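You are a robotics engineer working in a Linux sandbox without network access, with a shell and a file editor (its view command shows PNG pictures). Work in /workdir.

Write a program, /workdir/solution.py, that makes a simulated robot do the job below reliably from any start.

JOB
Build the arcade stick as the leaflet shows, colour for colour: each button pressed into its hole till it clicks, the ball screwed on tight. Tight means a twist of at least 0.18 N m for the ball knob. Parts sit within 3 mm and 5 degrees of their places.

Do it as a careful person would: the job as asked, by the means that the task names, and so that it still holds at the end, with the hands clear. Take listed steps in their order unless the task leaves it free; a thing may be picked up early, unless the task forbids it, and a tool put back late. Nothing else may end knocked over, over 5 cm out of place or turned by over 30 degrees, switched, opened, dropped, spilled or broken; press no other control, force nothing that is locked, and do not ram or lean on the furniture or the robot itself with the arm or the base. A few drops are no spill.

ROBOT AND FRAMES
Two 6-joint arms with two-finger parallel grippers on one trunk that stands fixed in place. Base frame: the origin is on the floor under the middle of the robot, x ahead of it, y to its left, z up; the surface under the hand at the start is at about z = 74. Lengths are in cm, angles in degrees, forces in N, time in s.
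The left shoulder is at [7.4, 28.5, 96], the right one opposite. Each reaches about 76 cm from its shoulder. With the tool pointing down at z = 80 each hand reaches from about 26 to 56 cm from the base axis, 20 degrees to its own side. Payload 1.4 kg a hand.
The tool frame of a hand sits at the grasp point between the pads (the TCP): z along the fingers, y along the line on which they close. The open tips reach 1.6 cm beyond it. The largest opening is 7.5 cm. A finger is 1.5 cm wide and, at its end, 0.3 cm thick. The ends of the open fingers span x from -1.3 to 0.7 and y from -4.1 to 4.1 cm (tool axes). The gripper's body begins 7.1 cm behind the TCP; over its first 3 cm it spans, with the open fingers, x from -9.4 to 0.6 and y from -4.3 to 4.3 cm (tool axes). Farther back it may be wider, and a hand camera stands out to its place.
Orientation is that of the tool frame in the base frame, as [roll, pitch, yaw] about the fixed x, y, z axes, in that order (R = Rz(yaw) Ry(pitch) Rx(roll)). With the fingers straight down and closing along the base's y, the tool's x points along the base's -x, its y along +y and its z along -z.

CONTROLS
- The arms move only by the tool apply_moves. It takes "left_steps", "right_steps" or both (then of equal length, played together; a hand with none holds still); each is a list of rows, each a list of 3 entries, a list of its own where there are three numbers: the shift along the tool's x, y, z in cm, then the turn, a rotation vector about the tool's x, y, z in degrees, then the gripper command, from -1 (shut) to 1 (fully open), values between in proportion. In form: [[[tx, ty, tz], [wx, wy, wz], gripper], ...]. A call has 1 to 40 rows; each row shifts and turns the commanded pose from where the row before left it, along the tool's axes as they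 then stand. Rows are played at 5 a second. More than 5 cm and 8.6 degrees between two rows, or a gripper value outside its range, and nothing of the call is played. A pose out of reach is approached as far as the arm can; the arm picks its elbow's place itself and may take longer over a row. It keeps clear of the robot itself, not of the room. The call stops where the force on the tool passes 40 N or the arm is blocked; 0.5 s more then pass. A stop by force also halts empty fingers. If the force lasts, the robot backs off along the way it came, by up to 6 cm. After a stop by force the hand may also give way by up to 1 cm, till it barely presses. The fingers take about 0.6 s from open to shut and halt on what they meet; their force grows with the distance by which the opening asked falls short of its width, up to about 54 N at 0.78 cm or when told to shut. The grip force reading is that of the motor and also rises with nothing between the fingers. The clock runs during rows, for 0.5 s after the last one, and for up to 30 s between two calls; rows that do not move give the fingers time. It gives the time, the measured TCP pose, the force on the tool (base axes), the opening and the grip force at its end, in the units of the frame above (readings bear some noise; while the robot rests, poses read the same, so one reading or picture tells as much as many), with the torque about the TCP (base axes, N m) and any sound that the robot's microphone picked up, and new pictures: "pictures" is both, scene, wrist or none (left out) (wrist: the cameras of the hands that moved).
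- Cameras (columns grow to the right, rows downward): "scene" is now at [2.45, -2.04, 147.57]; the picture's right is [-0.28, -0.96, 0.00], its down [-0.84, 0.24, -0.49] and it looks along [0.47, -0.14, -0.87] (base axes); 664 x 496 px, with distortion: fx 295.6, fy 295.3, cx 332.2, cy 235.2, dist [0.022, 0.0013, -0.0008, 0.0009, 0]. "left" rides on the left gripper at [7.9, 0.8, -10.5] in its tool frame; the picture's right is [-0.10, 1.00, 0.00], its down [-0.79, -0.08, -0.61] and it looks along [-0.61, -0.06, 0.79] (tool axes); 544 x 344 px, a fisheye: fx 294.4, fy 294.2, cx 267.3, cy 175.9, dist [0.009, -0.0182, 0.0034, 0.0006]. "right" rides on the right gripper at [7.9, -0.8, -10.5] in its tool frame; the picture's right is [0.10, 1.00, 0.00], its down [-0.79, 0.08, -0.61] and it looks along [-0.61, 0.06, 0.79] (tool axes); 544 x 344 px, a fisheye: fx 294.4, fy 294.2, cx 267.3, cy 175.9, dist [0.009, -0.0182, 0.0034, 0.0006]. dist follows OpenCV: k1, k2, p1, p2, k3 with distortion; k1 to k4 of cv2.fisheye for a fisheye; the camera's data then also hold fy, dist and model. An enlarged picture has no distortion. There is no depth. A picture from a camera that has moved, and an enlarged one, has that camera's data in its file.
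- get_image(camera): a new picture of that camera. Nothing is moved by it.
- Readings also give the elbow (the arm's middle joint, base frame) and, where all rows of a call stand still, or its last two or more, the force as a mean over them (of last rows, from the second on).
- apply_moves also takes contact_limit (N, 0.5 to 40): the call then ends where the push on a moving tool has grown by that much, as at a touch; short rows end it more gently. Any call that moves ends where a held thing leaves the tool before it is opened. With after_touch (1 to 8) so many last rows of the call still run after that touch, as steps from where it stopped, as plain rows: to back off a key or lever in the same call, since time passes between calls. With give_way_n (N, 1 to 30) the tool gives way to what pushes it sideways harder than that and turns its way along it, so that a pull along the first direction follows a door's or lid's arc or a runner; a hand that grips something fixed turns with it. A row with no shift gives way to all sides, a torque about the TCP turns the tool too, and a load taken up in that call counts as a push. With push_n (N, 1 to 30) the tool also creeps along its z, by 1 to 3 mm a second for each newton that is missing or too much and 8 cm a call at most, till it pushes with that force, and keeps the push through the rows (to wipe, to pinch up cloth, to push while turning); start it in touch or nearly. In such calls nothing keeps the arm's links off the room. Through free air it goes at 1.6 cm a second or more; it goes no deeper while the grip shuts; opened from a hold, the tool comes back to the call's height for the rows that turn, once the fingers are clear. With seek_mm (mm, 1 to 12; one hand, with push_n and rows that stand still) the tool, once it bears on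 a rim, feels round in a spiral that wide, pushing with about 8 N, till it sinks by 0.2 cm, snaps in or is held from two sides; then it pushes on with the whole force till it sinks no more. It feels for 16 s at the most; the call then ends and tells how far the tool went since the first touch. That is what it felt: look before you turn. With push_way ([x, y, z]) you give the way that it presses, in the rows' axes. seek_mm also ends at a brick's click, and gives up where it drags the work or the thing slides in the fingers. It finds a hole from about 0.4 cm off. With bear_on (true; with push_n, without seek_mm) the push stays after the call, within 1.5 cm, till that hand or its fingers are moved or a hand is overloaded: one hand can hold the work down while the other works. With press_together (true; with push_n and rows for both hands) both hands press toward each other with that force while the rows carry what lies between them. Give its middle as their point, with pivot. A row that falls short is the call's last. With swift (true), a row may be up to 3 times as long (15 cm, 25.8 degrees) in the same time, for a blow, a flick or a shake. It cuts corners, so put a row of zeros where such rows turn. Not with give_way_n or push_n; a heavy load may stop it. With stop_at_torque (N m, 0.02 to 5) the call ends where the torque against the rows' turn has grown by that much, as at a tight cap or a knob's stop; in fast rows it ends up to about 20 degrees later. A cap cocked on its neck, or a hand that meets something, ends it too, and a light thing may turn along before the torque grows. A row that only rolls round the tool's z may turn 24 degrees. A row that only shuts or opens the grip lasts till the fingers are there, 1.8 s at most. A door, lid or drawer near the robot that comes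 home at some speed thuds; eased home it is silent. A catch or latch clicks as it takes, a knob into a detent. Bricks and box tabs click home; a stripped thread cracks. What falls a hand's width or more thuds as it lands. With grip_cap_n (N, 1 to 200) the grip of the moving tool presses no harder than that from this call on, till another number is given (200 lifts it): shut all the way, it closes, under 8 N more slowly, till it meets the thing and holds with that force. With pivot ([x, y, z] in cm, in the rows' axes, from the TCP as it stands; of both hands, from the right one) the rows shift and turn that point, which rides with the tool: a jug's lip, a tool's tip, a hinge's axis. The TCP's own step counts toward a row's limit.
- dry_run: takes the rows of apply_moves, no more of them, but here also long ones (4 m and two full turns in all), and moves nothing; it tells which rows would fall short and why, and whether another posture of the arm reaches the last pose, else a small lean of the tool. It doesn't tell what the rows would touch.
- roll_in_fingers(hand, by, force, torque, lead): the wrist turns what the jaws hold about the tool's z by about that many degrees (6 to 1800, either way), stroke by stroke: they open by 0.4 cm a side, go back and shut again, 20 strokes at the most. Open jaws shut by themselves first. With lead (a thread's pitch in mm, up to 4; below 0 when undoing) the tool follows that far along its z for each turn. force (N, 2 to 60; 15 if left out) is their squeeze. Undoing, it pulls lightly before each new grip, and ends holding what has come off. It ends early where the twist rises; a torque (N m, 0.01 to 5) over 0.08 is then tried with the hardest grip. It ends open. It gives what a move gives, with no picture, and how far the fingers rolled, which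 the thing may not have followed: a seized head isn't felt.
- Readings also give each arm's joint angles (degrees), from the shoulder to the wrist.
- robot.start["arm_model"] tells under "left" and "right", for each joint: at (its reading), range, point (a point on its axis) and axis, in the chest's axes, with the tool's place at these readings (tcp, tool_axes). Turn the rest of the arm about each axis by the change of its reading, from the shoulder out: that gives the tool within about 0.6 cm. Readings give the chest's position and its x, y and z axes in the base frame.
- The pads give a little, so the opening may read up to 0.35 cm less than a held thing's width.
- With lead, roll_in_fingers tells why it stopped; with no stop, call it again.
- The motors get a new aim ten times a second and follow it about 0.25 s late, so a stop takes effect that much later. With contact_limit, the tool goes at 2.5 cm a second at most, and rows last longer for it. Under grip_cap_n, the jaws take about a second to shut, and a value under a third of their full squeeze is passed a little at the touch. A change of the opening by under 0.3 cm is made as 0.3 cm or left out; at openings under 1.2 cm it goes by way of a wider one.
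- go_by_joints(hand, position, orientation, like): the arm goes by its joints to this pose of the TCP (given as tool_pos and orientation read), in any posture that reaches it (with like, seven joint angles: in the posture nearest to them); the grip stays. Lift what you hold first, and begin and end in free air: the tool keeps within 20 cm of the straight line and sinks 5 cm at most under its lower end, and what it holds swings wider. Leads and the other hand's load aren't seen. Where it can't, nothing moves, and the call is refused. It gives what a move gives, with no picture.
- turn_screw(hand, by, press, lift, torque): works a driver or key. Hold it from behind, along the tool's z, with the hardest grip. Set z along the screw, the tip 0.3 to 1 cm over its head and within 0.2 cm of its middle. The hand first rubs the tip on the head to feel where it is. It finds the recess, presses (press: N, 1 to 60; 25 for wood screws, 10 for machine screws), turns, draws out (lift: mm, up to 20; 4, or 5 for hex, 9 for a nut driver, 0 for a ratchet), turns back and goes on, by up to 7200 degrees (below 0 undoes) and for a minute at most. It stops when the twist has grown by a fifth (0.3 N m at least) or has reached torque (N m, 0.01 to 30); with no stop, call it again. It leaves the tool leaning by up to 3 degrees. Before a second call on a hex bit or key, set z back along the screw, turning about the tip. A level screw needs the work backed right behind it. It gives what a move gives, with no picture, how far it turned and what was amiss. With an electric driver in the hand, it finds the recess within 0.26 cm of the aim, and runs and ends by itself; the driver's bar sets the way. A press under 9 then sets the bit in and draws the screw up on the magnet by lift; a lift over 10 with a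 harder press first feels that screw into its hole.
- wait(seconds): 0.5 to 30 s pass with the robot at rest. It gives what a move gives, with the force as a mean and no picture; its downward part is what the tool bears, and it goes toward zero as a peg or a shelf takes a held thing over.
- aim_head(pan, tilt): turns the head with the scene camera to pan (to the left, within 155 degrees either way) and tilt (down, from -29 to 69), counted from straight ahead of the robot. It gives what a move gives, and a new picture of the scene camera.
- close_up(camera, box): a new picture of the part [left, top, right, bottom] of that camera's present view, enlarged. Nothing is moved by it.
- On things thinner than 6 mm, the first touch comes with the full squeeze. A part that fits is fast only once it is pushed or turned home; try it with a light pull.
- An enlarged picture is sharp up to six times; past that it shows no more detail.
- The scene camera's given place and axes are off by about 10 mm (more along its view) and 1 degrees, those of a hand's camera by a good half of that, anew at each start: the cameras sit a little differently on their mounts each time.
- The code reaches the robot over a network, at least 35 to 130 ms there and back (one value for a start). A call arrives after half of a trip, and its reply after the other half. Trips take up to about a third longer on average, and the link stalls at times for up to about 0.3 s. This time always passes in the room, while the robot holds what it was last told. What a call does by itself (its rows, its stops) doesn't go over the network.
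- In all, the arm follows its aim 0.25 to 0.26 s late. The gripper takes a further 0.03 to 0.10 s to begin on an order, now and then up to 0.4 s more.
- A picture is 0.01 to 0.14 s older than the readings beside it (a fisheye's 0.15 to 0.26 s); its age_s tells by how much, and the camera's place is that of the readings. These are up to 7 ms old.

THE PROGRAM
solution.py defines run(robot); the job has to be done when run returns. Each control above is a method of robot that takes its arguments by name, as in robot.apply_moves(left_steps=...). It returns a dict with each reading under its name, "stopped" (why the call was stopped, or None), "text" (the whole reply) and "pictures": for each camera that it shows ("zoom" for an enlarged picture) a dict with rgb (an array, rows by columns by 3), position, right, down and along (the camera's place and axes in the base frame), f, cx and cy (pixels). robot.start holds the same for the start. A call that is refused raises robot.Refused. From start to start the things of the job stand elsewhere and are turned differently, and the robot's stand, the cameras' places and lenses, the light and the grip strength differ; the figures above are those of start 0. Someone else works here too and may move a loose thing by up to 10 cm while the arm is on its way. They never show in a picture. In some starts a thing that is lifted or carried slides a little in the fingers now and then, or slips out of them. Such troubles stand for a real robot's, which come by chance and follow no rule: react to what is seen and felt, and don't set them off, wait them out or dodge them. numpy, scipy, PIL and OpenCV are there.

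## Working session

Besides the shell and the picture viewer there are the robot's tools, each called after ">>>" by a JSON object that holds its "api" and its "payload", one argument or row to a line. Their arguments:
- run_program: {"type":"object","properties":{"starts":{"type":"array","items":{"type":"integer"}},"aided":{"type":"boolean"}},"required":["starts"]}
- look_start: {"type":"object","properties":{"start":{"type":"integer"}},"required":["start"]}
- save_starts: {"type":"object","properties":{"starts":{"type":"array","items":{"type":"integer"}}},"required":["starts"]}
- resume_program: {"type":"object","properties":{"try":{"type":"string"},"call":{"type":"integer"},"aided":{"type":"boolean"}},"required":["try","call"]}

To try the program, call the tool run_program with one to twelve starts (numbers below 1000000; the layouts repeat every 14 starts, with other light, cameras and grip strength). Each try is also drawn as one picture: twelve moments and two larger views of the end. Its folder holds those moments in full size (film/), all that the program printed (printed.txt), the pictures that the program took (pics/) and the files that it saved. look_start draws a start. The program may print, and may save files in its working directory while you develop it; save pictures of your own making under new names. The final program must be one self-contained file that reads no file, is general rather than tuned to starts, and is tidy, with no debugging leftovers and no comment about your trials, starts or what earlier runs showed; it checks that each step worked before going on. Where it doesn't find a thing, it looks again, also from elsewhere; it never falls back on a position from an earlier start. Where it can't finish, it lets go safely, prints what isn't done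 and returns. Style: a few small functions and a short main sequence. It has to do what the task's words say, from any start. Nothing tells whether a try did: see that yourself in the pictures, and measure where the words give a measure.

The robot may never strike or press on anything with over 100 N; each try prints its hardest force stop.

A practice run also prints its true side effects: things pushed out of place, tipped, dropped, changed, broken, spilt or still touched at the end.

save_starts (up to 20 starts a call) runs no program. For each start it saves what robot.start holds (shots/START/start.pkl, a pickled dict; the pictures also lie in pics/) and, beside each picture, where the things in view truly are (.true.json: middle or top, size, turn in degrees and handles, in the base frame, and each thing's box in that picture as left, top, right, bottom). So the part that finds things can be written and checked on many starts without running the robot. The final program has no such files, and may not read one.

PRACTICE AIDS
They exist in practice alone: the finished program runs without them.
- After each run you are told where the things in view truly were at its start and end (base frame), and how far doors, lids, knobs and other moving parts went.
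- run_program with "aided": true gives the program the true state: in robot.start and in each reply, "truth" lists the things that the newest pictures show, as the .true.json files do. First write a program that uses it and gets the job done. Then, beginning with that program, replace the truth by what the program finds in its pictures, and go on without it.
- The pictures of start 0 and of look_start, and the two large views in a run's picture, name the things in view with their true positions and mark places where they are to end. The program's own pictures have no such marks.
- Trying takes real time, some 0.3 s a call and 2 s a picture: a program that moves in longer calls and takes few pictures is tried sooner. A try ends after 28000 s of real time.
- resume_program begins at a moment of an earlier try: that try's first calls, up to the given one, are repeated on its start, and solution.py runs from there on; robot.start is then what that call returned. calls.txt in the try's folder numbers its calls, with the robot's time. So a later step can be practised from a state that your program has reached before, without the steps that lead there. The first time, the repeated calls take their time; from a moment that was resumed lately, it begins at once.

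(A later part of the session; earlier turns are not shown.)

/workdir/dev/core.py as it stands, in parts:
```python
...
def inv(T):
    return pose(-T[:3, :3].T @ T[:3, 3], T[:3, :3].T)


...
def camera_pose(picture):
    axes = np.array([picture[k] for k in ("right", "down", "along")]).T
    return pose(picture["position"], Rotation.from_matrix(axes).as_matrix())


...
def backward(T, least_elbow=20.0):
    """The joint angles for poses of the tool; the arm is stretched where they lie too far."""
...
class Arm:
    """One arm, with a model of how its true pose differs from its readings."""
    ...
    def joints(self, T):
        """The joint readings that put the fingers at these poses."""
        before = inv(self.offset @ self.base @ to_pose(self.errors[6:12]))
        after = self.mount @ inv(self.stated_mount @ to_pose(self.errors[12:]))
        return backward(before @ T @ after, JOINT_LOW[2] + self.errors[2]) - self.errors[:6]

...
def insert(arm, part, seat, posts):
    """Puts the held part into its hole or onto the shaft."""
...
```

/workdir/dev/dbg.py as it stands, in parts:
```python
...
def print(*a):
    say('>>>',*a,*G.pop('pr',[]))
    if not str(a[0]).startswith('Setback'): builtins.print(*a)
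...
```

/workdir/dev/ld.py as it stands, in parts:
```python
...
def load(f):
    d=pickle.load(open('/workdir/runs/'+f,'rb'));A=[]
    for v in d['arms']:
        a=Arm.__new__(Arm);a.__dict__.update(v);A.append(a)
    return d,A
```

>>> {"api": "run_program", "payload": {
  "starts": [42,43,44,45,46,47,48,50,51,53,54,55],
  "aided": true
}}

```text
start 42: the program ran to its end; ended at 1317 s after 798 calls; force stops 0; side effects: none; picture: runs/029_start42/film.png
truly, at the start (base frame, cm): arcade stick case middle [58.0, -12.0, 79.2], turned -90.0 degrees; shaft sleeve middle [39.8, 0.3, 75.3], turned -46.0 degrees; dust washer middle [51.2, 12.0, 75.8], turned -90.0 degrees; arcade button middle [52.1, -38.9, 76.3], turned -165.0 degrees; arcade button middle [32.5, -2.1, 75.4], turned -154.0 degrees; arcade button middle [35.3, -16.0, 75.4], turned 177.0 degrees; arcade button middle [32.7, -8.4, 75.4], turned -164.0 degrees; arcade button middle [43.4, -42.2, 75.4], turned -12.0 degrees; arcade button middle [32.9, 16.4, 75.4], turned -71.0 degrees; arcade button middle [31.0, 6.2, 75.4], turned 93.0 degrees; arcade button middle [34.7, -37.7, 75.4], turned 161.0 degrees; ball knob middle [35.6, -27.7, 75.7], turned -142.0 degrees; arcade stick work board middle [57.2, -12.0, 74.8], turned -90.0 degrees
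truly, at the end (base frame, cm): arcade stick case middle [58.1, -11.9, 79.2], turned -90.0 degrees; shaft sleeve middle [58.2, -4.1, 81.2], turned -34.0 degrees; dust washer middle [58.2, -4.1, 80.0], turned -112.0 degrees; arcade button middle [59.7, -11.1, 79.3], turned -135.0 degrees; arcade button middle [60.9, -14.8, 79.3], turned 145.0 degrees; arcade button middle [60.9, -18.4, 79.3], turned -176.0 degrees; arcade button middle [57.0, -17.8, 79.3], turned -157.0 degrees; arcade button middle [55.8, -10.5, 79.3], turned 60.0 degrees; arcade button middle [57.0, -14.2, 79.3], turned -146.0 degrees; arcade button middle [60.1, -22.1, 79.3], turned 63.0 degrees; arcade button middle [56.2, -21.5, 79.3], turned -154.0 degrees; ball knob middle [58.2, -4.1, 84.1], turned -165.0 degrees; teal t-shirt middle [60.2, 32.0, 75.1], its own corners (two of the hem, then the upper outer ends) [[44.5, 27.4, 74.9], [44.5, 36.6, 75.0], [54.7, 42.0, 75.0], [54.7, 21.9, 75.0]], the middle of its top edge [41.9, 32.0, 74.2], 28% lying open
The arcade stick is built.

start 43: the program ran to its end; ended at 840 s after 609 calls; force stops 0; side effects: none; picture: runs/029_start43/film.png
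truly, at the start (base frame, cm): arcade stick case middle [58.0, -7.0, 79.2], turned -90.0 degrees; shaft sleeve middle [26.9, 2.3, 75.3], turned -164.0 degrees; dust washer middle [51.2, 17.0, 75.8], turned -90.0 degrees; arcade button middle [35.7, -29.3, 75.4], turned 176.0 degrees; arcade button middle [44.0, 15.1, 76.3], turned -90.0 degrees; arcade button middle [33.6, -11.8, 75.4], turned 115.0 degrees; arcade button middle [34.6, -3.9, 75.4], turned -37.0 degrees; arcade button middle [42.5, -26.7, 76.3], turned -148.0 degrees; arcade button middle [29.2, 15.2, 75.4], turned 95.0 degrees; arcade button middle [35.2, 4.2, 75.4], turned 62.0 degrees; arcade button middle [36.4, -21.6, 75.4], turned 81.0 degrees; ball knob middle [41.0, -39.5, 75.7], turned 51.0 degrees; arcade stick work board middle [57.2, -7.0, 74.8], turned -90.0 degrees
truly, at the end (base frame, cm): arcade stick case middle [58.0, -7.0, 79.2], turned -90.0 degrees; shaft sleeve middle [26.9, 2.3, 75.3], turned -164.0 degrees; dust washer middle [51.2, 17.0, 75.8], turned -90.0 degrees; arcade button middle [56.9, -9.2, 79.3], turned -139.0 degrees; arcade button middle [60.8, -9.8, 79.3], turned -97.0 degrees; arcade button middle [55.7, -5.6, 79.3], turned 107.0 degrees; arcade button middle [57.1, -12.7, 80.7], turned -38.0 degrees; arcade button middle [60.8, -13.5, 79.3], turned -117.0 degrees; arcade button middle [59.6, -6.2, 79.3], turned 58.0 degrees; arcade button middle [60.0, -17.1, 79.3], turned 32.0 degrees; arcade button middle [36.4, -21.6, 75.4], turned 81.0 degrees; ball knob middle [41.0, -39.5, 75.7], turned 51.0 degrees; teal t-shirt middle [60.2, 37.0, 75.1], its own corners (two of the hem, then the upper outer ends) [[44.5, 32.4, 74.9], [44.5, 41.6, 75.0], [54.7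, 47.0, 75.0], [54.7, 26.9, 75.0]], the middle of its top edge [41.9, 37.0, 74.2], 28% lying open
Not finished: the white button did not click. Fitted so far: red button, yellow button, green button, white button, green button, red button.

start 44: the program ran to its end; ended at 1368 s after 805 calls; force stops 0; side effects: none; picture: runs/029_start44/film.png
truly, at the start (base frame, cm): arcade stick case middle [63.6, -0.6, 79.2], turned -89.0 degrees; shaft sleeve middle [43.1, 4.1, 75.3], turned -152.0 degrees; dust washer middle [56.6, 23.3, 75.8], turned -89.0 degrees; arcade button middle [63.6, -24.8, 76.3], turned -22.0 degrees; arcade button middle [37.3, 15.1, 75.4], turned 60.0 degrees; arcade button middle [39.4, -4.3, 75.4], turned 156.0 degrees; arcade button middle [35.9, 6.1, 75.4], turned -23.0 degrees; arcade button middle [55.5, -22.0, 76.3], turned -103.0 degrees; arcade button middle [49.6, 2.4, 76.3], turned -89.0 degrees; arcade button middle [42.9, 22.7, 75.4], turned 4.0 degrees; arcade button middle [49.6, -23.2, 76.3], turned 144.0 degrees; ball knob middle [35.9, -18.2, 75.7], turned -122.0 degrees; arcade stick work board middle [62.8, -0.6, 74.8], turned -89.0 degrees
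truly, at the end (base frame, cm): arcade stick case middle [63.7, -0.7, 79.2], turned -90.0 degrees; shaft sleeve middle [63.7, 7.1, 81.2], turned -140.0 degrees; dust washer middle [63.7, 7.1, 80.0], turned -112.0 degrees; arcade button middle [62.7, -2.9, 79.3], turned 7.0 degrees; arcade button middle [66.6, -3.5, 79.3], turned 53.0 degrees; arcade button middle [66.6, -7.2, 79.3], turned 148.0 degrees; arcade button middle [65.8, -10.8, 79.3], turned -60.0 degrees; arcade button middle [61.4, 0.7, 79.3], turned -110.0 degrees; arcade button middle [65.3, 0.1, 79.3], turned -91.0 degrees; arcade button middle [62.7, -6.6, 79.3], turned -18.0 degrees; arcade button middle [61.9, -10.2, 79.3], turned 151.0 degrees; ball knob middle [63.7, 7.1, 84.1], turned -126.0 degrees
The arcade stick is built.

start 45: the program ran to its end; ended at 1547 s after 909 calls; force stops 0; side effects: none; picture: runs/029_start45/film.png
truly, at the start (base frame, cm): arcade stick case middle [63.0, -7.0, 79.2], turned -90.0 degrees; shaft sleeve middle [44.7, 18.7, 75.3], turned -141.0 degrees; dust washer middle [56.2, 17.0, 75.8], turned -90.0 degrees; arcade button middle [49.1, -34.2, 76.3], turned -96.0 degrees; arcade button middle [35.9, 0.1, 75.4], turned 76.0 degrees; arcade button middle [39.7, -11.6, 75.4], turned 86.0 degrees; arcade button middle [41.3, 12.6, 75.4], turned 153.0 degrees; arcade button middle [39.8, -33.9, 75.4], turned -25.0 degrees; arcade button middle [42.4, 1.1, 75.4], turned -50.0 degrees; arcade button middle [49.8, 19.8, 76.3], turned -93.0 degrees; arcade button middle [55.6, -37.2, 75.6], turned -11.0 degrees; ball knob middle [49.5, -27.0, 76.6], turned 176.0 degrees; arcade stick work board middle [62.2, -7.0, 74.8], turned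 -90.0 degrees; teal t-shirt middle [65.2, 37.0, 75.1], its own corners (two of the hem, then the upper outer ends) [[49.5, 32.4, 74.9], [49.5, 41.6, 75.0], [59.7, 47.0, 75.0], [59.7, 26.9, 75.0]], the middle of its top edge [46.9, 37.0, 74.2], 28% lying open
truly, at the end (base frame, cm): arcade stick case middle [63.2, -7.1, 79.2], turned -90.0 degrees; shaft sleeve middle [63.3, 0.7, 81.2], turned -156.0 degrees; dust washer middle [63.3, 0.7, 80.0], turned -112.0 degrees; arcade button middle [62.1, -9.3, 79.3], turned -44.0 degrees; arcade button middle [66.0, -9.9, 79.3], turned 69.0 degrees; arcade button middle [66.0, -13.6, 79.3], turned 86.0 degrees; arcade button middle [65.2, -17.2, 79.3], turned 116.0 degrees; arcade button middle [60.9, -5.7, 79.3], turned 5.0 degrees; arcade button middle [64.8, -6.3, 79.3], turned -74.0 degrees; arcade button middle [62.1, -13.0, 79.3], turned -100.0 degrees; arcade button middle [61.3, -16.6, 79.3], turned 43.0 degrees; ball knob middle [63.2, 0.7, 84.1], turned 139.0 degrees
The arcade stick is built.

start 46: the program ran to its end; ended at 1383 s after 848 calls; force stops 0; side effects: none; picture: runs/029_start46/film.png
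truly, at the start (base frame, cm): arcade stick case middle [58.0, -7.0, 79.2], turned -90.0 degrees; shaft sleeve middle [39.9, 18.6, 74.7], turned 90.0 degrees; dust washer middle [51.2, 17.0, 75.8], turned -90.0 degrees; arcade button middle [32.2, -18.6, 75.4], turned 30.0 degrees; arcade button middle [45.4, 18.0, 76.3], turned -14.0 degrees; arcade button middle [32.4, -5.4, 75.4], turned -102.0 degrees; arcade button middle [35.1, -11.7, 75.4], turned 171.0 degrees; arcade button middle [37.5, -27.8, 75.4], turned -28.0 degrees; arcade button middle [36.5, 4.0, 75.4], turned 122.0 degrees; arcade button middle [35.9, 16.1, 75.4], turned 140.0 degrees; arcade button middle [44.8, -29.7, 76.3], turned 55.0 degrees; ball knob middle [56.0, -31.0, 76.6], turned -121.0 degrees; arcade stick work board middle [57.2, -7.0, 74.8], turned -90.0 degrees; teal t-shirt middle [60.2, 37.0, 75.1], its own corners (two of the hem, then the upper outer ends) [[44.5, 32.4, 74.9], [44.5, 41.6, 75.0], [54.7, 47.0, 75.0], [54.7, 26.9, 75.0]], the middle of its top edge [41.9, 37.0, 74.2], 28% lying open
truly, at the end (base frame, cm): arcade stick case middle [58.2, -7.0, 79.2], turned -90.0 degrees; shaft sleeve middle [58.2, 0.7, 81.2], turned -79.0 degrees; dust washer middle [58.2, 0.7, 80.0], turned -112.0 degrees; arcade button middle [57.1, -9.3, 79.3], turned 29.0 degrees; arcade button middle [56.3, -16.6, 79.3], turned -36.0 degrees; arcade button middle [61.0, -13.5, 79.3], turned -117.0 degrees; arcade button middle [57.1, -12.9, 79.3], turned -174.0 degrees; arcade button middle [55.9, -5.6, 79.3], turned -14.0 degrees; arcade button middle [59.8, -6.2, 79.3], turned 99.0 degrees; arcade button middle [60.2, -17.2, 79.3], turned 103.0 degrees; arcade button middle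 [61.0, -9.9, 79.3], turned 48.0 degrees; ball knob middle [58.2, 0.8, 84.1], turned -131.0 degrees; teal t-shirt middle [60.2, 37.0, 75.1], its own corners (two of the hem, then the upper outer ends) [[44.5, 32.4, 74.9], [44.5, 41.6, 75.0], [54.7, 47.0, 75.0], [54.7, 26.9, 75.0]], the middle of its top edge [41.9, 37.0, 74.2], 28% lying open
The arcade stick is built.

start 47: the program ran to its end; ended at 1344 s after 806 calls; force stops 0; side effects: none; picture: runs/029_start47/film.png
truly, at the start (base frame, cm): arcade stick case middle [58.0, -2.0, 79.2], turned -90.0 degrees; shaft sleeve middle [31.5, 23.0, 75.3], turned 140.0 degrees; dust washer middle [51.2, 22.0, 75.8], turned -90.0 degrees; arcade button middle [33.8, -23.3, 75.4], turned 29.0 degrees; arcade button middle [35.3, -3.0, 75.4], turned 152.0 degrees; arcade button middle [30.6, 3.4, 75.4], turned 178.0 degrees; arcade button middle [29.3, 13.2, 75.4], turned 37.0 degrees; arcade button middle [37.8, -13.7, 75.4], turned -83.0 degrees; arcade button middle [44.0, 1.2, 76.3], turned -90.0 degrees; arcade button middle [45.1, 20.4, 76.3], turned 71.0 degrees; arcade button middle [30.8, -9.2, 75.4], turned 117.0 degrees; ball knob middle [51.1, -27.0, 76.6], turned 116.0 degrees; arcade stick work board middle [57.2, -2.0, 74.8], turned -90.0 degrees
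truly, at the end (base frame, cm): arcade stick case middle [58.1, -2.0, 79.2], turned -90.0 degrees; shaft sleeve middle [58.1, 5.8, 81.2], turned 159.0 degrees; dust washer middle [58.0, 5.8, 80.0], turned -113.0 degrees; arcade button middle [57.0, -4.3, 79.3], turned 58.0 degrees; arcade button middle [60.9, -4.9, 79.3], turned 144.0 degrees; arcade button middle [60.9, -8.5, 79.3], turned 155.0 degrees; arcade button middle [60.1, -12.2, 79.3], turned 0.0 degrees; arcade button middle [55.8, -0.6, 79.3], turned -68.0 degrees; arcade button middle [59.7, -1.2, 79.3], turned -97.0 degrees; arcade button middle [57.0, -7.9, 79.3], turned 49.0 degrees; arcade button middle [56.2, -11.6, 79.3], turned 94.0 degrees; ball knob middle [58.1, 5.8, 84.1], turned 102.0 degrees; teal t-shirt middle [60.2, 42.0, 75.1], its own corners (two of the hem, then the upper outer ends) [[44.5, 37.4, 74.9], [44.5, 46.6, 75.0], [54.7, 52.0, 75.0], [54.7, 31.9, 75.0]], the middle of its top edge [41.9, 42.0, 74.2], 28% lying open
The arcade stick is built.

start 48: the program ran to its end; ended at 1541 s after 1131 calls; force stops 0; side effects: none; picture: runs/029_start48/film.png
truly, at the start (base frame, cm): arcade stick case middle [63.0, -2.0, 79.2], turned -90.0 degrees; shaft sleeve middle [50.6, -1.4, 76.2], turned 1.0 degrees; dust washer middle [56.2, 22.0, 75.8], turned -90.0 degrees; arcade button middle [37.8, -14.7, 75.4], turned -171.0 degrees; arcade button middle [30.0, 8.1, 75.4], turned -73.0 degrees; arcade button middle [49.0, -5.1, 76.3], turned -90.0 degrees; arcade button middle [48.1, 19.5, 76.3], turned -34.0 degrees; arcade button middle [40.3, -20.5, 75.4], turned -114.0 degrees; arcade button middle [42.3, 0.8, 75.4], turned -99.0 degrees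; arcade button middle [35.5, 4.8, 75.4], turned 176.0 degrees; arcade button middle [49.3, -26.8, 76.3], turned -166.0 degrees; ball knob middle [56.4, -26.8, 76.6], turned 156.0 degrees; arcade stick work board middle [62.2, -2.0, 74.8], turned -90.0 degrees
truly, at the end (base frame, cm): arcade stick case middle [63.0, -2.0, 79.2], turned -90.0 degrees; shaft sleeve middle [63.0, 5.8, 81.2], turned 2.0 degrees; dust washer middle [63.0, 5.8, 80.0], turned -112.0 degrees; arcade button middle [61.9, -4.2, 79.3], turned -155.0 degrees; arcade button middle [65.8, -4.8, 79.3], turned -95.0 degrees; arcade button middle [65.8, -8.5, 79.3], turned -112.0 degrees; arcade button middle [61.9, -7.9, 79.3], turned -48.0 degrees; arcade button middle [60.7, -0.6, 79.3], turned -107.0 degrees; arcade button middle [64.6, -1.2, 79.3], turned -115.0 degrees; arcade button middle [65.0, -12.1, 79.3], turned 146.0 degrees; arcade button middle [61.1, -11.5, 79.3], turned -154.0 degrees; ball knob middle [60.5, -26.9, 76.6], turned 161.0 degrees
Not finished: the blue ball could not be fitted. Fitted so far: red button, yellow button, green button, white button, green button, red button, white button, yellow button, blue sleeve, orange washer.

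start 50: the program ran to its end; ended at 1520 s after 941 calls; force stops 0; side effects: none; picture: runs/029_start50/film.png
truly, at the start (base frame, cm): arcade stick case middle [68.0, 8.0, 79.2], turned -90.0 degrees; shaft sleeve middle [38.4, 18.6, 75.3], turned -154.0 degrees; dust washer middle [61.2, 32.0, 75.8], turned -90.0 degrees; arcade button middle [45.6, -2.3, 75.4], turned 81.0 degrees; arcade button middle [54.7, 34.1, 76.3], turned 90.0 degrees; arcade button middle [46.2, 5.3, 75.4], turned 60.0 degrees; arcade button middle [56.3, 27.1, 76.3], turned 0.0 degrees; arcade button middle [46.9, -20.0, 75.4], turned 112.0 degrees; arcade button middle [41.6, 12.2, 75.4], turned 68.0 degrees; arcade button middle [46.8, 21.1, 75.4], turned 48.0 degrees; arcade button middle [46.9, -9.5, 75.4], turned 59.0 degrees; ball knob middle [56.5, -17.5, 76.6], turned 174.0 degrees
truly, at the end (base frame, cm): arcade stick case middle [68.2, 8.0, 79.2], turned -90.0 degrees; shaft sleeve middle [68.2, 15.8, 81.2], turned -150.0 degrees; dust washer middle [68.1, 15.8, 80.0], turned -113.0 degrees; arcade button middle [69.8, 8.8, 79.3], turned 103.0 degrees; arcade button middle [71.0, 5.1, 79.3], turned 66.0 degrees; arcade button middle [70.9, 1.5, 79.3], turned 83.0 degrees; arcade button middle [67.0, 2.1, 79.3], turned -30.0 degrees; arcade button middle [65.9, 9.4, 79.3], turned 143.0 degrees; arcade button middle [67.1, 5.7, 79.3], turned 75.0 degrees; arcade button middle [70.1, -2.2, 79.3], turned 40.0 degrees; arcade button middle [66.2, -1.6, 79.3], turned 59.0 degrees; ball knob middle [68.2, 15.8, 84.1], turned 159.0 degrees
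The arcade stick is built.

start 51: the program ran to its end; ended at 1700 s after 1058 calls; force stops 0; side effects: none; picture: runs/029_start51/film.png
truly, at the start (base frame, cm): arcade stick case middle [68.2, 9.6, 79.2], turned -90.0 degrees; shaft sleeve middle [46.4, 8.6, 75.3], turned -119.0 degrees; dust washer middle [61.4, 33.6, 75.8], turned -90.0 degrees; arcade button middle [41.5, -10.4, 75.4], turned -82.0 degrees; arcade button middle [37.8, 26.2, 75.4], turned -25.0 degrees; arcade button middle [45.5, 3.9, 75.4], turned 93.0 degrees; arcade button middle [44.0, 13.5, 75.4], turned 172.0 degrees; arcade button middle [62.9, -17.3, 76.3], turned -154.0 degrees; arcade button middle [54.2, 12.7, 76.3], turned -90.0 degrees; arcade button middle [37.5, 10.6, 75.4], turned 129.0 degrees; arcade button middle [47.4, -6.6, 75.4], turned -49.0 degrees; ball knob middle [65.6, -10.2, 76.6], turned 26.0 degrees
truly, at the end (base frame, cm): arcade stick case middle [68.5, 9.6, 79.2], turned -90.0 degrees; shaft sleeve middle [68.4, 17.5, 81.2], turned -113.0 degrees; dust washer middle [68.3, 17.5, 80.0], turned -113.0 degrees; arcade button middle [70.1, 10.4, 79.3], turned -44.0 degrees; arcade button middle [66.6, 0.1, 79.3], turned -55.0 degrees; arcade button middle [71.3, 3.1, 79.3], turned 40.0 degrees; arcade button middle [67.4, 3.7, 79.3], turned 163.0 degrees; arcade button middle [66.2, 11.0, 79.3], turned -116.0 degrees; arcade button middle [67.4, 7.4, 79.3], turned -90.0 degrees; arcade button middle [70.5, -0.5, 79.3], turned 111.0 degrees; arcade button middle [71.3, 6.8, 79.3], turned -27.0 degrees; ball knob middle [68.4, 17.4, 84.1], turned 26.0 degrees
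The arcade stick is built.

start 53: the program ran to its end; ended at 2380 s after 1561 calls; force stops 0; side effects: none; picture: runs/029_start53/film.png
truly, at the start (base frame, cm): arcade stick case middle [58.0, -2.0, 79.2], turned -90.0 degrees; shaft sleeve middle [40.0, 3.2, 75.3], turned 107.0 degrees; dust washer middle [51.2, 22.0, 75.8], turned -90.0 degrees; arcade button middle [37.1, -14.6, 75.4], turned 130.0 degrees; arcade button middle [41.7, 22.6, 76.3], turned -2.0 degrees; arcade button middle [34.1, 15.9, 75.4], turned -65.0 degrees; arcade button middle [44.0, 7.5, 76.3], turned -90.0 degrees; arcade button middle [39.0, -29.6, 75.6], turned 20.0 degrees; arcade button middle [33.9, 6.0, 75.4], turned -158.0 degrees; arcade button middle [32.9, -4.1, 75.4], turned 171.0 degrees; arcade button middle [34.7, -32.4, 75.4], turned 40.0 degrees; ball knob middle [56.4, -28.7, 76.6], turned 39.0 degrees; arcade stick work board middle [57.2, -2.0, 74.8], turned -90.0 degrees
truly, at the end (base frame, cm): arcade stick case middle [59.0, -1.5, 79.2], turned -92.0 degrees; shaft sleeve middle [59.2, 6.2, 81.2], turned 121.0 degrees; dust washer middle [59.2, 6.2, 80.0], turned -113.0 degrees; arcade button middle [57.8, -3.8, 79.3], turned 152.0 degrees; arcade button middle [61.7, -4.5, 79.3], turned -10.0 degrees; arcade button middle [61.6, -8.1, 79.3], turned -90.0 degrees; arcade button middle [60.7, -11.7, 79.3], turned -106.0 degrees; arcade button middle [56.7, -0.1, 79.3], turned 151.0 degrees; arcade button middle [60.6, -0.8, 79.3], turned 178.0 degrees; arcade button middle [57.7, -7.4, 79.3], turned 170.0 degrees; arcade button middle [56.8, -11.0, 79.3], turned 70.0 degrees; ball knob middle [59.2, 6.3, 84.1], turned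 31.0 degrees; teal t-shirt middle [60.2, 42.0, 75.1], its own corners (two of the hem, then the upper outer ends) [[44.5, 37.4, 74.9], [44.5, 46.6, 75.0], [54.7, 52.0, 75.0], [54.7, 31.9, 75.0]], the middle of its top edge [41.9, 42.0, 74.2], 28% lying open
The arcade stick is built.

start 54: the program ran to its end; ended at 1460 s after 908 calls; force stops 0; side effects: none; picture: runs/029_start54/film.png
truly, at the start (base frame, cm): arcade stick case middle [58.0, -2.0, 79.2], turned -90.0 degrees; shaft sleeve middle [36.7, 5.0, 75.3], turned -142.0 degrees; dust washer middle [51.2, 22.0, 75.8], turned -90.0 degrees; arcade button middle [50.4, -22.5, 76.3], turned 5.0 degrees; arcade button middle [44.0, 20.1, 76.3], turned -90.0 degrees; arcade button middle [36.3, -3.8, 75.4], turned -63.0 degrees; arcade button middle [37.1, 10.0, 75.4], turned -143.0 degrees; arcade button middle [51.7, -31.9, 75.6], turned -175.0 degrees; arcade button middle [44.0, 1.2, 76.3], turned -90.0 degrees; arcade button middle [31.4, 8.6, 75.4], turned 86.0 degrees; arcade button middle [41.6, -25.3, 76.3], turned 157.0 degrees; ball knob middle [39.9, -30.9, 75.7], turned -91.0 degrees; arcade stick work board middle [57.2, -2.0, 74.8], turned -90.0 degrees
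truly, at the end (base frame, cm): arcade stick case middle [58.1, -2.0, 79.2], turned -90.0 degrees; shaft sleeve middle [58.1, 5.8, 81.2], turned -137.0 degrees; dust washer middle [58.1, 5.7, 80.0], turned -105.0 degrees; arcade button middle [57.0, -4.3, 79.3], turned 12.0 degrees; arcade button middle [60.9, -4.9, 79.3], turned -105.0 degrees; arcade button middle [60.9, -8.5, 79.3], turned -63.0 degrees; arcade button middle [57.0, -7.9, 79.3], turned -158.0 degrees; arcade button middle [55.8, -0.6, 79.3], turned 35.0 degrees; arcade button middle [59.7, -1.2, 79.3], turned -105.0 degrees; arcade button middle [60.0, -12.2, 79.3], turned 57.0 degrees; arcade button middle [56.1, -11.6, 79.3], turned 157.0 degrees; ball knob middle [58.1, 5.8, 84.1], turned -98.0 degrees; teal t-shirt middle [60.2, 42.0, 75.1], its own corners (two of the hem, then the upper outer ends) [[44.5, 37.4, 74.9], [44.5, 46.6, 75.0], [54.7, 52.0, 75.0], [54.7, 31.9, 75.0]], the middle of its top edge [41.9, 42.0, 74.2], 28% lying open
The arcade stick is built.

start 55: the program ran to its end; ended at 1546 s after 922 calls; force stops 0; side effects: none; picture: runs/029_start55/film.png
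truly, at the start (base frame, cm): arcade stick case middle [63.0, -7.0, 79.2], turned -90.0 degrees; shaft sleeve middle [35.8, -2.1, 75.3], turned -94.0 degrees; dust washer middle [56.2, 17.0, 75.8], turned -90.0 degrees; arcade button middle [58.5, -37.5, 75.6], turned 9.0 degrees; arcade button middle [35.4, 9.5, 75.4], turned -89.0 degrees; arcade button middle [37.4, -13.0, 75.4], turned -137.0 degrees; arcade button middle [34.5, 18.9, 75.4], turned 65.0 degrees; arcade button middle [40.1, -26.8, 75.4], turned 15.0 degrees; arcade button middle [36.7, 3.2, 75.4], turned -164.0 degrees; arcade button middle [46.9, 12.4, 76.3], turned -170.0 degrees; arcade button middle [51.2, -31.5, 76.3], turned -74.0 degrees; ball knob middle [58.2, -28.5, 76.6], turned -114.0 degrees; arcade stick work board middle [62.2, -7.0, 74.8], turned -90.0 degrees
truly, at the end (base frame, cm): arcade stick case middle [63.2, -7.1, 79.2], turned -90.0 degrees; shaft sleeve middle [63.2, 0.7, 81.2], turned -77.0 degrees; dust washer middle [63.2, 0.7, 80.0], turned -112.0 degrees; arcade button middle [62.1, -9.3, 79.3], turned 175.0 degrees; arcade button middle [66.0, -9.9, 79.3], turned -149.0 degrees; arcade button middle [66.0, -13.6, 79.3], turned -129.0 degrees; arcade button middle [65.2, -17.2, 79.3], turned 20.0 degrees; arcade button middle [60.9, -5.6, 79.3], turned 37.0 degrees; arcade button middle [64.8, -6.3, 79.3], turned -134.0 degrees; arcade button middle [62.1, -13.0, 79.3], turned 175.0 degrees; arcade button middle [61.3, -16.6, 79.3], turned -62.0 degrees; ball knob middle [63.2, 0.7, 84.1], turned -131.0 degrees
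The arcade stick is built.
```

```bash
cd /workdir/runs; for d in 029_*; do echo "== $d $(tail -1 $d/dbg.txt)"; grep -E '>>>|!!' $d/dbg.txt | grep -v 'is built' | grep -v "heard: snap'\]" | sed -E 's/!! [0-9]+//' | cut -c1-150 | uniq -c | head -20; done
```

```text
== 029_start42 end call 798 t 1317.1 wall 2243
== 029_start43 end call 609 t 840.0 wall 1464
      1     apply_moves ['stopped in row 6 (right hand): the arm was blocked (hand on something outside); the commanded pose is now the measured one']
      1 >>> Setback: the right arm was stopped (stopped in row 6 (right hand): the arm was blocked (hand on something outside); the commanded pose is now the 
      1     apply_moves ['stopped in row 6 (right hand): the arm was blocked (hand on something outside); the commanded pose is now the measured one']
      1 >>> Setback: the right arm was stopped (stopped in row 6 (right hand): the arm was blocked (hand on something outside); the commanded pose is now the 
      1     apply_moves ['stopped in row 6 (right hand): the arm was blocked (hand on something outside); the commanded pose is now the measured one']
      1 >>> Setback: the right arm was stopped (stopped in row 6 (right hand): the arm was blocked (hand on something outside); the commanded pose is now the 
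      1     apply_moves ['stopped in row 6 (right hand): the arm was blocked (hand on something outside); the commanded pose is now the measured one']
      1 >>> Setback: the right arm was stopped (stopped in row 6 (right hand): the arm was blocked (hand on something outside); the commanded pose is now the 
      1 >>> Not finished: the white button did not click. Fitted so far: red button, yellow button, green button, white button, green button, red button.
== 029_start44 end call 805 t 1368.0 wall 2241
== 029_start45 end call 909 t 1546.6 wall 2538
      1     apply_moves ["left hand out of reach, approached as far as the arm can: row 1 (row 1: the arm can't take that pose from this posture; short by 0.0
      1 >>> Setback: the left arm was stopped (out of reach).
== 029_start46 end call 848 t 1383.0 wall 2415
== 029_start47 end call 806 t 1344.3 wall 2198
== 029_start48 end call 1131 t 1540.9 wall 2627
      1 >>> Setback: the yellow button is not where it was.
     14 >>> Setback: the case is not where it was.
      1 >>> Not finished: the blue ball could not be fitted. Fitted so far: red button, yellow button, green button, white button, green button, red button, w
== 029_start50 end call 941 t 1519.8 wall 2570
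== 029_start51 end call 1058 t 1699.6 wall 3022
      1 >>> Setback: the white button is not where it was.
== 029_start53 end call 1561 t 2379.7 wall 4363
      2 >>> Setback: the green button would not go in.
== 029_start54 end call 908 t 1460.0 wall 2432
      1 >>> Setback: the fingers missed the green button.
      1 >>> Setback: the blue sleeve is not where it was.
== 029_start55 end call 922 t 1545.8 wall 2568
```

```bash
cd /workdir/runs; grep -A42 '== white button \[-1.1' 029_start43/dbg.txt | cut -c1-420
```

```text
== white button [-1.1 -5.9  0. ] call 389 t 549.2 wall 946
    k0 find_case marks 512 cam z 68.8 [ 0.    0.   -0.   -0.01 -0.01 -0.  ]
    k73 seated white button none 0.28 0.33 [-1.11 -5.91 -0.38] d [-0.01 -0.01  0.12] tilt 2.5 (array([-1.1, -2.2, -0.7]), 0, -139.0)
    survey r(-3,-2) r(0,1) y(-23,-14) y(-7,25) y(1,-2) g(-3,2) g(2,-6) w(-23,3) w(1,-10) b(-31,10) b(-17,-32)
    k74 inspect white button OK 0.62 1.00 [-23.69   3.13  -3.8 ] d [-0.82  0.09  0.7 ] tilt 0.5 (array([-23.4,   3.1,  -4.6]), 0, -37.0)
  plan right lean 32 from [-23.39   3.09  -6.  ] to None
    k75 find_part white button OK 0.88 1.00 [-23.63   3.32  -4.55] d [-0.22  0.22 -0.05] tilt 0.2 (array([-23.4,   3.1,  -4.6]), 0, -37.0)
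    k76 find_part white button OK 0.86 0.97 [-23.39   3.12  -4.58] d [ 0.01  0.02 -0.08] tilt 0.9 (array([-23.4,   3.1,  -4.6]), 0, -37.0)
    picked tool [-23.78   2.9   -3.16] dq [ 0.17  0.22  0.16  0.15 -0.04  0.22] F [2.5, 2.5, -0.6] w 3.19 21.3
    k77 find_panel marks 411 cam z 10.3 
      offset [-0.08 -0.06 -0.02] [-0.    0.02 -0.08]
    k78 find_hold white button OK 0.88 0.99 [-1.02 -5.74  4.21] d [0.03 0.02 0.15] tilt 0.4 (array([-0.9, -5.7,  4. ]), 0, -30.0)
    k79 find_panel marks 359 cam z 8.8 
      offset [-0.09 -0.03  0.01] [-0.05 -0.01 -0.  ]
    k80 find_hold white button OK 0.90 0.97 [-1.26 -5.86  2.63] d [-0.01 -0.    0.  ] tilt 0.3 (array([-1.1, -5.8,  2.4]), 1, -30.0)
    feel 0.63 26 foot [ 0.1  -0.1   0.67] | 1.8(1.9) 1.5(1.1) 1.2(0.8) 1.0(0.5) 0.8(0.7) 0.9(2.7) 0.8(3.2) 0.8(3.2) 0.8(2.5,0.5:3) 0.8(2.3,1:3) 0.8(2.2,1.5:3) 0.8(1.8,2:3) 0.7(1.6,2.5:3) 0.7(1.3,3:3) 0.7(1.3,3.5:5) 0.7(1.1,4:4) 0.7(1.1,4.5:6) 0.7(0.8,5:6) 0.7w(0.9,5:5) 0.7w(0.8,5:7) 0.7w(0.9,5:5) 0.7w(1.5,5:4) 0.6w(1.1,5:4) 0.6w(1.0,5:4) 0.6w(1.3,5:4)
    k81 find_panel marks 407 cam z 10.3 
      offset [-0.03 -0.03 -0.03] [-0.1  -0.05 -0.07]
    k82 find_hold white button OK 0.83 1.00 [-0.73 -6.03  4.29] d [0.04 0.02 0.01] tilt 4.9 (array([-0.6, -6. ,  4.1]), 4, -37.0)
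    k83 find_panel marks 373 cam z 9.5 
      offset [-0.12 -0.04 -0.01] [-0.07 -0.04 -0.02]
    k84 find_hold white button OK 0.90 1.00 [-1.25 -5.91  2.63] d [-0.  0.  0.] tilt 0.5 (array([-1.1, -5.9,  2.4]), 0, -37.0)
    feel 0.63 27 foot [0.14 0.09 0.7 ] | 1.7(1.7) 1.3(1.0) 1.1(0.8) 1.0(1.4) 0.9(2.1) 0.8(2.0) 0.8(1.8) 0.8(1.8,0.5:3) 0.8(1.8,1:2) 0.7(1.4,1.5:3) 0.8(1.4,1:3) 0.8(1.1,1.5:4) 0.7(1.0,2:4) 0.7(1.0,2.5:4) 0.7(0.6,3:4) 0.7(0.5,3.5:5) 0.7(0.3,4:5) 0.7(0.3,4.5:5) 0.7(0.3,5:5) 0.7w(0.6,5:7) 0.7w(0.3,5:6) 0.7w(0.6,5:7) 0.7w(0.3,5:6) 0.6w(0.4,5:6) 0.6w(0.4,5:8) 0.6w(0.3,5:7)
    k85 find_panel marks 402 cam z 11.1 
      offset [-0.26 -0.14 -0.09] [-0.15 -0.03 -0.04]
    k86 find_hold white button OK 0.82 1.00 [-1.55 -6.01  4.19] d [0.03 0.02 0.01] tilt 3.7 (array([-1.5, -5.9,  4. ]), 4, -37.0)
    k87 find_panel marks 329 cam z 10.2 
      offset [-1.42 -0.42 -0.38] [-0.11 -0.03 -0.02]
    k88 find_hold white button OK 0.89 1.00 [-2.41 -6.2   2.28] d [-0.   -0.01  0.  ] tilt 1.1 (array([-2.4, -6.1,  2.1]), 1, -37.0)
      settle 14 [-2.26 -0.69 -4.29]
    feel 0.08 7 foot [-0.91 -0.22 -0.26] | 8.5(36.7) 8.4(32.9,0.5:4) 7.2(22.8,1:4) 4.3(1.2,1.5:1) 2.6(14.4,1:1) 0.1(11.3,0.5:-1)
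    k0 find_case marks 479 cam z 68.8 [-0.02 -0.01  0.01  0.01  0.01 -0.01]
    k89 seated white button OK 0.25 0.96 [-1.11 -5.88 -0.61] d [-0.01  0.02 -0.11] tilt 2.8 (array([-0.9, -5.7,  0.7]), 25, -37.0)
    k90 find_panel marks 344 cam z 10.1 
      offset [-0.06  0.07 -0.03] [ 0.   -0.04 -0.02]
      settle 14 [-0.37 -0.07 -0.65]
   !! 534 apply_moves ['stopped in row 6 (right hand): the arm was blocked (hand on something outside); the commanded pose is now the measured one']
>>> Setback: the right arm was stopped (stopped in row 6 (right hand): the arm was blocked (hand on something outside); the commanded pose is now the measured one).
== white button [-1.1 -5.9  0. ] call 535 t 733.4 wall 1293
    k0 find_case marks 481 cam z 68.8 [ 0.01  0.01 -0.    0.   -0.01  0.01]
    k91 seated white button OK 0.23 0.99 [-1.12 -5.96 -0.34] d [-0.02 -0.06  0.16] tilt 2.9 (array([-1. , -5.7,  0.7]), 25, -37.0)
    k92 find_panel marks 358 cam z 10.4 
      offset [-0.07  0.18  0.  ] [ 0.05 -0.02  0.07]
      settle 14 [-0.6  -0.17 -0.57]
   !! 558 apply_moves ['stopped in row 6 (right hand): the arm was blocked (hand on something outside); the commanded pose is now the measured one']
>>> Setback: the right arm was stopped (stopped in row 6 (right hand): the arm was blocked (hand on something outside); the commanded pose is now the measured one). 5:0[-34.4 -38.1  19.4]
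== white button [-1.1 -5.9  0. ] call 559 t 766.5 wall 1352
    k0 find_case marks 485 cam z 68.8 [0.01 0.01 0.   0.   0.02 0.01]
    k93 seated white button OK 0.23 0.96 [-1.1  -5.87 -0.61] d [-0.    0.03 -0.11] tilt 2.6 (array([-1. , -5.7,  0.7]), 25, -37.0)
    k94 find_panel marks 351 cam z 10.0 
      offset [-0.07  0.12 -0.02] [0.09 0.08 0.01]
      settle 14 [-0.47 -0.15 -0.61]
   !! 582 apply_moves ['stopped in row 6 (right hand): the arm was blocked (hand on something outside); the commanded pose is now the measured one']
>>> Setback: the right arm was stopped (stopped in row 6 (right hand): the arm was blocked (hand on something outside); the commanded pose is now the measured one). 5:1[-34.1 -38.2  19.4]
== white button [-1.1 -5.9  0. ] call 583 t 799.7 wall 1406
    k0 find_case marks 480 cam z 68.8 [ 0.01  0.01 -0.   -0.   -0.01  0.01]
    k95 seated white button OK 0.24 0.97 [-1.11 -5.95 -0.39] d [-0.01 -0.05  0.11] tilt 3.1 (array([-0.9, -5.7,  0.7]), 25, -37.0)
    k96 find_panel marks 346 cam z 9.8 
      offset [-0.06  0.13 -0.01] [ 0.08  0.07 -0.01]
      settle 14 [-0.48 -0.13 -0.59]
   !! 606 apply_moves ['stopped in row 6 (right hand): the arm was blocked (hand on something outside); the commanded pose is now the measured one']
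>>> Setback: the right arm was stopped (stopped in row 6 (right hand): the arm was blocked (hand on something outside); the commanded pose is now the measured one). 5:1[-34.  -38.3  19.6]
>>> Not finished: the white button did not click. Fitted so far: red button, yellow button, green button, white button, green button, red button.
end call 609 t 840.0 wall 1464
```

```bash
cd /workdir/runs/029_start43; ls | head -20; ls | wc -l; sed -n '455,520p' calls.txt | cut -c1-220; cd ../../dev; cat ov2.py | head -30; python3 ov2.py /tmp/a.png 4 0.5 029_start43/k079 029_start43/k080 029_start43/k083 029_start43/k084 029_start43/k085 029_start43/k086 029_start43/k087 029_start43/k088
```

```text
calls.txt
ck103.pkl
ck105.pkl
ck161.pkl
ck163.pkl
ck215.pkl
ck217.pkl
ck278.pkl
ck280.pkl
ck333.pkl
ck335.pkl
ck387.pkl
ck389.pkl
ck535.pkl
ck55.pkl
ck559.pkl
ck583.pkl
dbg.txt
film
film.png
119
455 635.0 s apply_moves
456 635.8 s apply_moves
457 636.6 s apply_moves
458 637.3 s apply_moves
459 638.1 s apply_moves
460 638.8 s apply_moves
461 639.6 s apply_moves
462 640.4 s apply_moves
463 641.1 s apply_moves
464 641.9 s apply_moves
465 642.7 s apply_moves
466 643.4 s apply_moves
467 644.3 s apply_moves
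468 647.5 s apply_moves
469 650.6 s apply_moves
470 653.8 s apply_moves
471 657.0 s apply_moves
472 660.2 s apply_moves
473 663.4 s apply_moves
474 666.5 s apply_moves
475 667.5 s apply_moves
476 669.5 s apply_moves
477 670.5 s apply_moves
478 670.5 s close_up
479 670.9 s close_up
480 673.2 s apply_moves
481 674.1 s apply_moves
482 674.9 s apply_moves
483 675.6 s apply_moves
484 676.4 s apply_moves
485 677.1 s apply_moves
486 678.2 s apply_moves
487 679.2 s apply_moves
488 679.3 s close_up
489 679.8 s close_up
490 682.0 s apply_moves
491 682.8 s apply_moves
492 683.6 s apply_moves
493 684.3 s apply_moves
494 685.3 s apply_moves
495 686.2 s apply_moves
496 686.9 s apply_moves
497 687.7 s apply_moves
498 688.4 s apply_moves
499 689.2 s apply_moves
500 690.0 s apply_moves
501 690.7 s apply_moves
502 691.5 s apply_moves
503 692.5 s apply_moves
504 693.2 s apply_moves
505 694.0 s apply_moves
506 694.8 s apply_moves
507 695.6 s apply_moves
508 696.4 s apply_moves
509 697.2 s apply_moves
510 698.2 s apply_moves
511 699.2 s apply_moves
512 700.3 s apply_moves
513 707.3 s apply_moves
514 707.4 s close_up
515 710.0 s apply_moves
516 716.4 s apply_moves
517 717.4 s apply_moves
518 717.4 s close_up
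519 718.7 s apply_moves
520 719.4 s apply_moves
import sys,pickle,cv2,numpy as np
from reg import *
from mont import mont
ims=[]
for f in sys.argv[4:]:
    d=pickle.load(open(glob.glob('/workdir/runs/'+f+'*')[0],'rb'));v=mkview(d);im=np.ascontiguousarray(d['rgb'][:,:,::-1])
    if 'P' in d:
        _,uv,_=trace(v,globals()[d['shape'].upper()],d['P'])
        for p in uv[::2]: cv2.circle(im,tuple(np.int32(p*16)),12,(255,0,255),-1,cv2.LINE_AA,4)
    if im.shape[0]==544: im=np.ascontiguousarray(im[::-1,::-1])
    cv2.putText(im,f,(3,20),0,0.6,(0,255,255),2);ims.append(im)
mont(ims,sys.argv[1],int(sys.argv[2]),float(sys.argv[3]))
```

View /tmp/a.png

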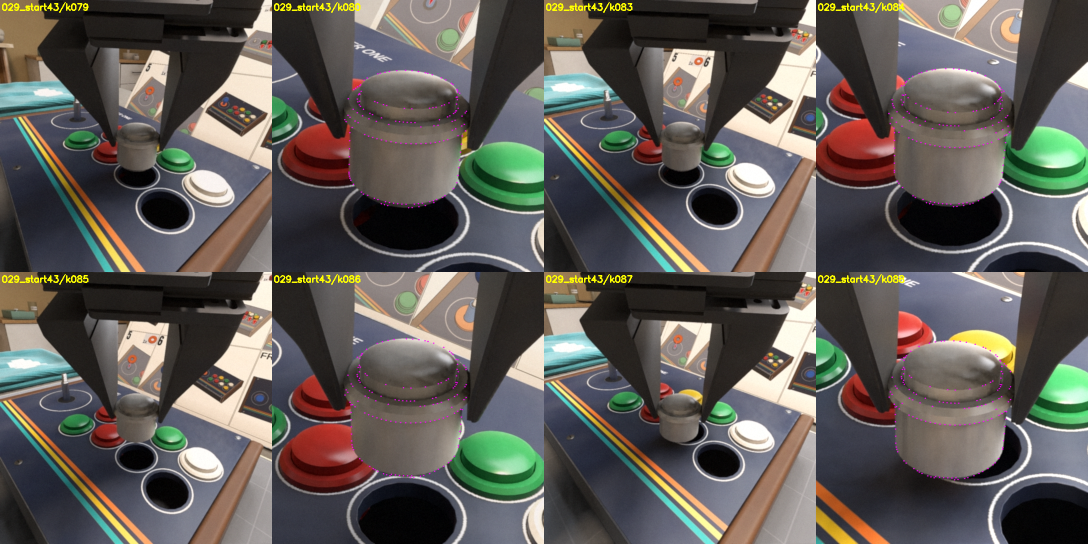

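```bash
cd /workdir/runs/029_start43; ls pics | wc -l; ls pics | tail -40 | tr '\n' ' '; cat printed.txt | head; for f in $(ls pics/*.json | grep -v true | tail -30); do python3 -c "
import json,sys;d=json.load(open('$f'));print('$f',[ (k,d[k]) for k in ('position','age_s') if k in d])"; done
```

```text
250
450_zoom.json 450_zoom.png 451_zoom.json 451_zoom.png 455_zoom.json 455_zoom.png 456_zoom.json 456_zoom.png 486_zoom.json 486_zoom.png 487_zoom.json 487_zoom.png 493_zoom.json 493_zoom.png 494_zoom.json 494_zoom.png 525_zoom.json 525_zoom.png 526_zoom.json 526_zoom.png 535_zoom.json 535_zoom.png 536_zoom.json 536_zoom.png 562_zoom.json 562_zoom.png 566_zoom.json 566_zoom.png 587_zoom.json 587_zoom.png 591_zoom.json 591_zoom.png 611_zoom.json 611_zoom.png 616_zoom.json 616_zoom.png 636_zoom.json 636_zoom.png 640_zoom.json 640_zoom.png Not finished: the white button did not click. Fitted so far: red button, yellow button, green button, white button, green button, red button.
pics/400_zoom.json [('position', [49.67, -19.36, 87.29]), ('age_s', 0.174)]
pics/401_zoom.json [('position', [49.67, -19.36, 87.29]), ('age_s', 0.189)]
pics/418_zoom.json [('position', [4.07, 0.01, 149.07]), ('age_s', 0.083)]
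pics/422_zoom.json [('position', [46.79, -14.76, 89.76]), ('age_s', 0.166)]
pics/432_zoom.json [('position', [4.08, 0.01, 149.07]), ('age_s', 0.096)]
pics/433_zoom.json [('position', [4.08, 0.01, 149.07]), ('age_s', 0.078)]
pics/434_zoom.json [('position', [4.08, 0.01, 149.07]), ('age_s', 0.101)]
pics/435_zoom.json [('position', [4.08, 0.01, 149.07]), ('age_s', 0.093)]
pics/439_zoom.json [('position', [26.94, -13.86, 86.18]), ('age_s', 0.192)]
pics/446_zoom.json [('position', [26.62, -13.56, 81.9]), ('age_s', 0.192)]
pics/450_zoom.json [('position', [50.31, -22.61, 90.15]), ('age_s', 0.19)]
pics/451_zoom.json [('position', [50.31, -22.61, 90.15]), ('age_s', 0.185)]
pics/455_zoom.json [('position', [50.16, -22.76, 88.67]), ('age_s', 0.174)]
pics/456_zoom.json [('position', [50.16, -22.77, 88.66]), ('age_s', 0.189)]
pics/486_zoom.json [('position', [49.29, -21.77, 90.12]), ('age_s', 0.185)]
pics/487_zoom.json [('position', [49.29, -21.77, 90.12]), ('age_s', 0.193)]
pics/493_zoom.json [('position', [49.35, -21.38, 89.57]), ('age_s', 0.176)]
pics/494_zoom.json [('position', [49.35, -21.38, 89.57]), ('age_s', 0.174)]
pics/525_zoom.json [('position', [49.22, -21.46, 91.27]), ('age_s', 0.178)]
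pics/526_zoom.json [('position', [49.23, -21.45, 91.27]), ('age_s', 0.173)]
pics/535_zoom.json [('position', [50.16, -20.96, 90.77]), ('age_s', 0.173)]
pics/536_zoom.json [('position', [50.16, -20.96, 90.77]), ('age_s', 0.177)]
pics/562_zoom.json [('position', [4.08, 0.01, 149.07]), ('age_s', 0.091)]
pics/566_zoom.json [('position', [47.16, -18.43, 90.19]), ('age_s', 0.174)]
pics/587_zoom.json [('position', [4.07, 0.01, 149.07]), ('age_s', 0.08)]
pics/591_zoom.json [('position', [46.92, -18.52, 90.44]), ('age_s', 0.176)]
pics/611_zoom.json [('position', [4.08, 0.01, 149.07]), ('age_s', 0.106)]
pics/616_zoom.json [('position', [47.07, -18.53, 90.04]), ('age_s', 0.169)]
pics/636_zoom.json [('position', [4.08, 0.01, 149.07]), ('age_s', 0.082)]
pics/640_zoom.json [('position', [47.0, -18.4, 89.85]), ('age_s', 0.172)]
```

```bash
cd /workdir/dev; cat > /tmp/v.py <<'E'
import sys;sys.path.insert(0,'/workdir/dev')
from reg import *
import json
R='/workdir/runs/029_start43/'
ck=pickle.load(open(R+'ck389.pkl','rb'));a=Arm.__new__(Arm);a.__dict__.update(ck['arms'][1]);print(a.errors, len(a.sightings))
ks={450:77,455:79,486:81,493:83,525:85,535:87,566:90}
for n,k in ks.items():
    d=json.load(open(R+f'pics/{n}_zoom.json'));v=pickle.load(open(glob.glob(R+f'k{k:03d}*')[0],'rb'))
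    C=camera_pose(d);T=inv(a.shoulder)@C@inv(a.stated_mount)
    print(n,backward(T),C[:3,3],v['T'][:3,3], a.joints(v['T']@inv(a.mount)))
E
python3 /tmp/v.py; head -c 600 ../runs/029_start43/pics/535_zoom.json
```

```text
[-0.69 -0.21 -0.75 -5.84  1.89  4.36 -4.88  0.73  0.14 -0.93 -0.36 -0.34 -0.16  0.22  0.63  0.35 -0.    0.15] 6
450 [ 16.09  54.35  57.21  46.07  13.61 -30.05] [ 50.31 -22.61  90.15] [ -9.2  -14.82  10.34] [ 16.17  53.98  57.93  45.68  13.6  -29.98]
455 [ 16.04  54.91  59.66  43.57  13.58 -30.39] [ 50.16 -22.76  88.67] [ -9.35 -14.96   8.85] [ 16.16  54.49  60.46  43.13  13.6  -30.32]
486 [ 16.53  52.8   60.34  42.52  10.15 -23.52] [ 49.29 -21.77  90.12] [-10.03 -14.12  10.28] [ 16.4   52.53  60.87  42.21  10.2  -23.47]
493 [ 17.19  57.81  53.22  48.86   8.98 -23.54] [ 49.35 -21.38  89.57] [-10.11 -13.78   9.52] [ 17.04  57.19  54.45  48.21   9.06 -23.53]
525 [ 17.17  57.05  50.88  52.24   8.71 -23.5 ] [ 49.22 -21.46  91.27] [-10.44 -13.83  11.15] [ 17.1   55.85  53.3   50.95   8.72 -23.45]
535 [ 17.55  68.58  31.06  65.22   7.92 -23.52] [ 50.16 -20.96  90.77] [-10.74 -13.75  10.16] [ 17.45  60.63  47.34  56.87   7.98 -23.52]
566 [18.51 54.29 58.29 43.59  0.02 -6.31] [ 47.16 -18.43  90.19] [-11.9  -10.7   10.15] [18.45 53.97 58.91 43.23  0.09 -6.24]
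{"position": [50.16, -20.96, 90.77], "right": [-0.7384, 0.6743, -0.0106], "down": [0.3811, 0.4301, 0.8184], "along": [0.5564, 0.6003, -0.5746], "f": 372.4, "cx": 271.3, "cy": 296.8, "age_s": 0.173}
```

```bash
cd /workdir; cat > solution.py <<'E'
def run(robot):
    for r in (robot.start, robot.wait(seconds=2)):
        print([l for l in r['text'].split('\n') if not l.startswith(('left','chest','head'))])
E
```

```text
(no output)
```

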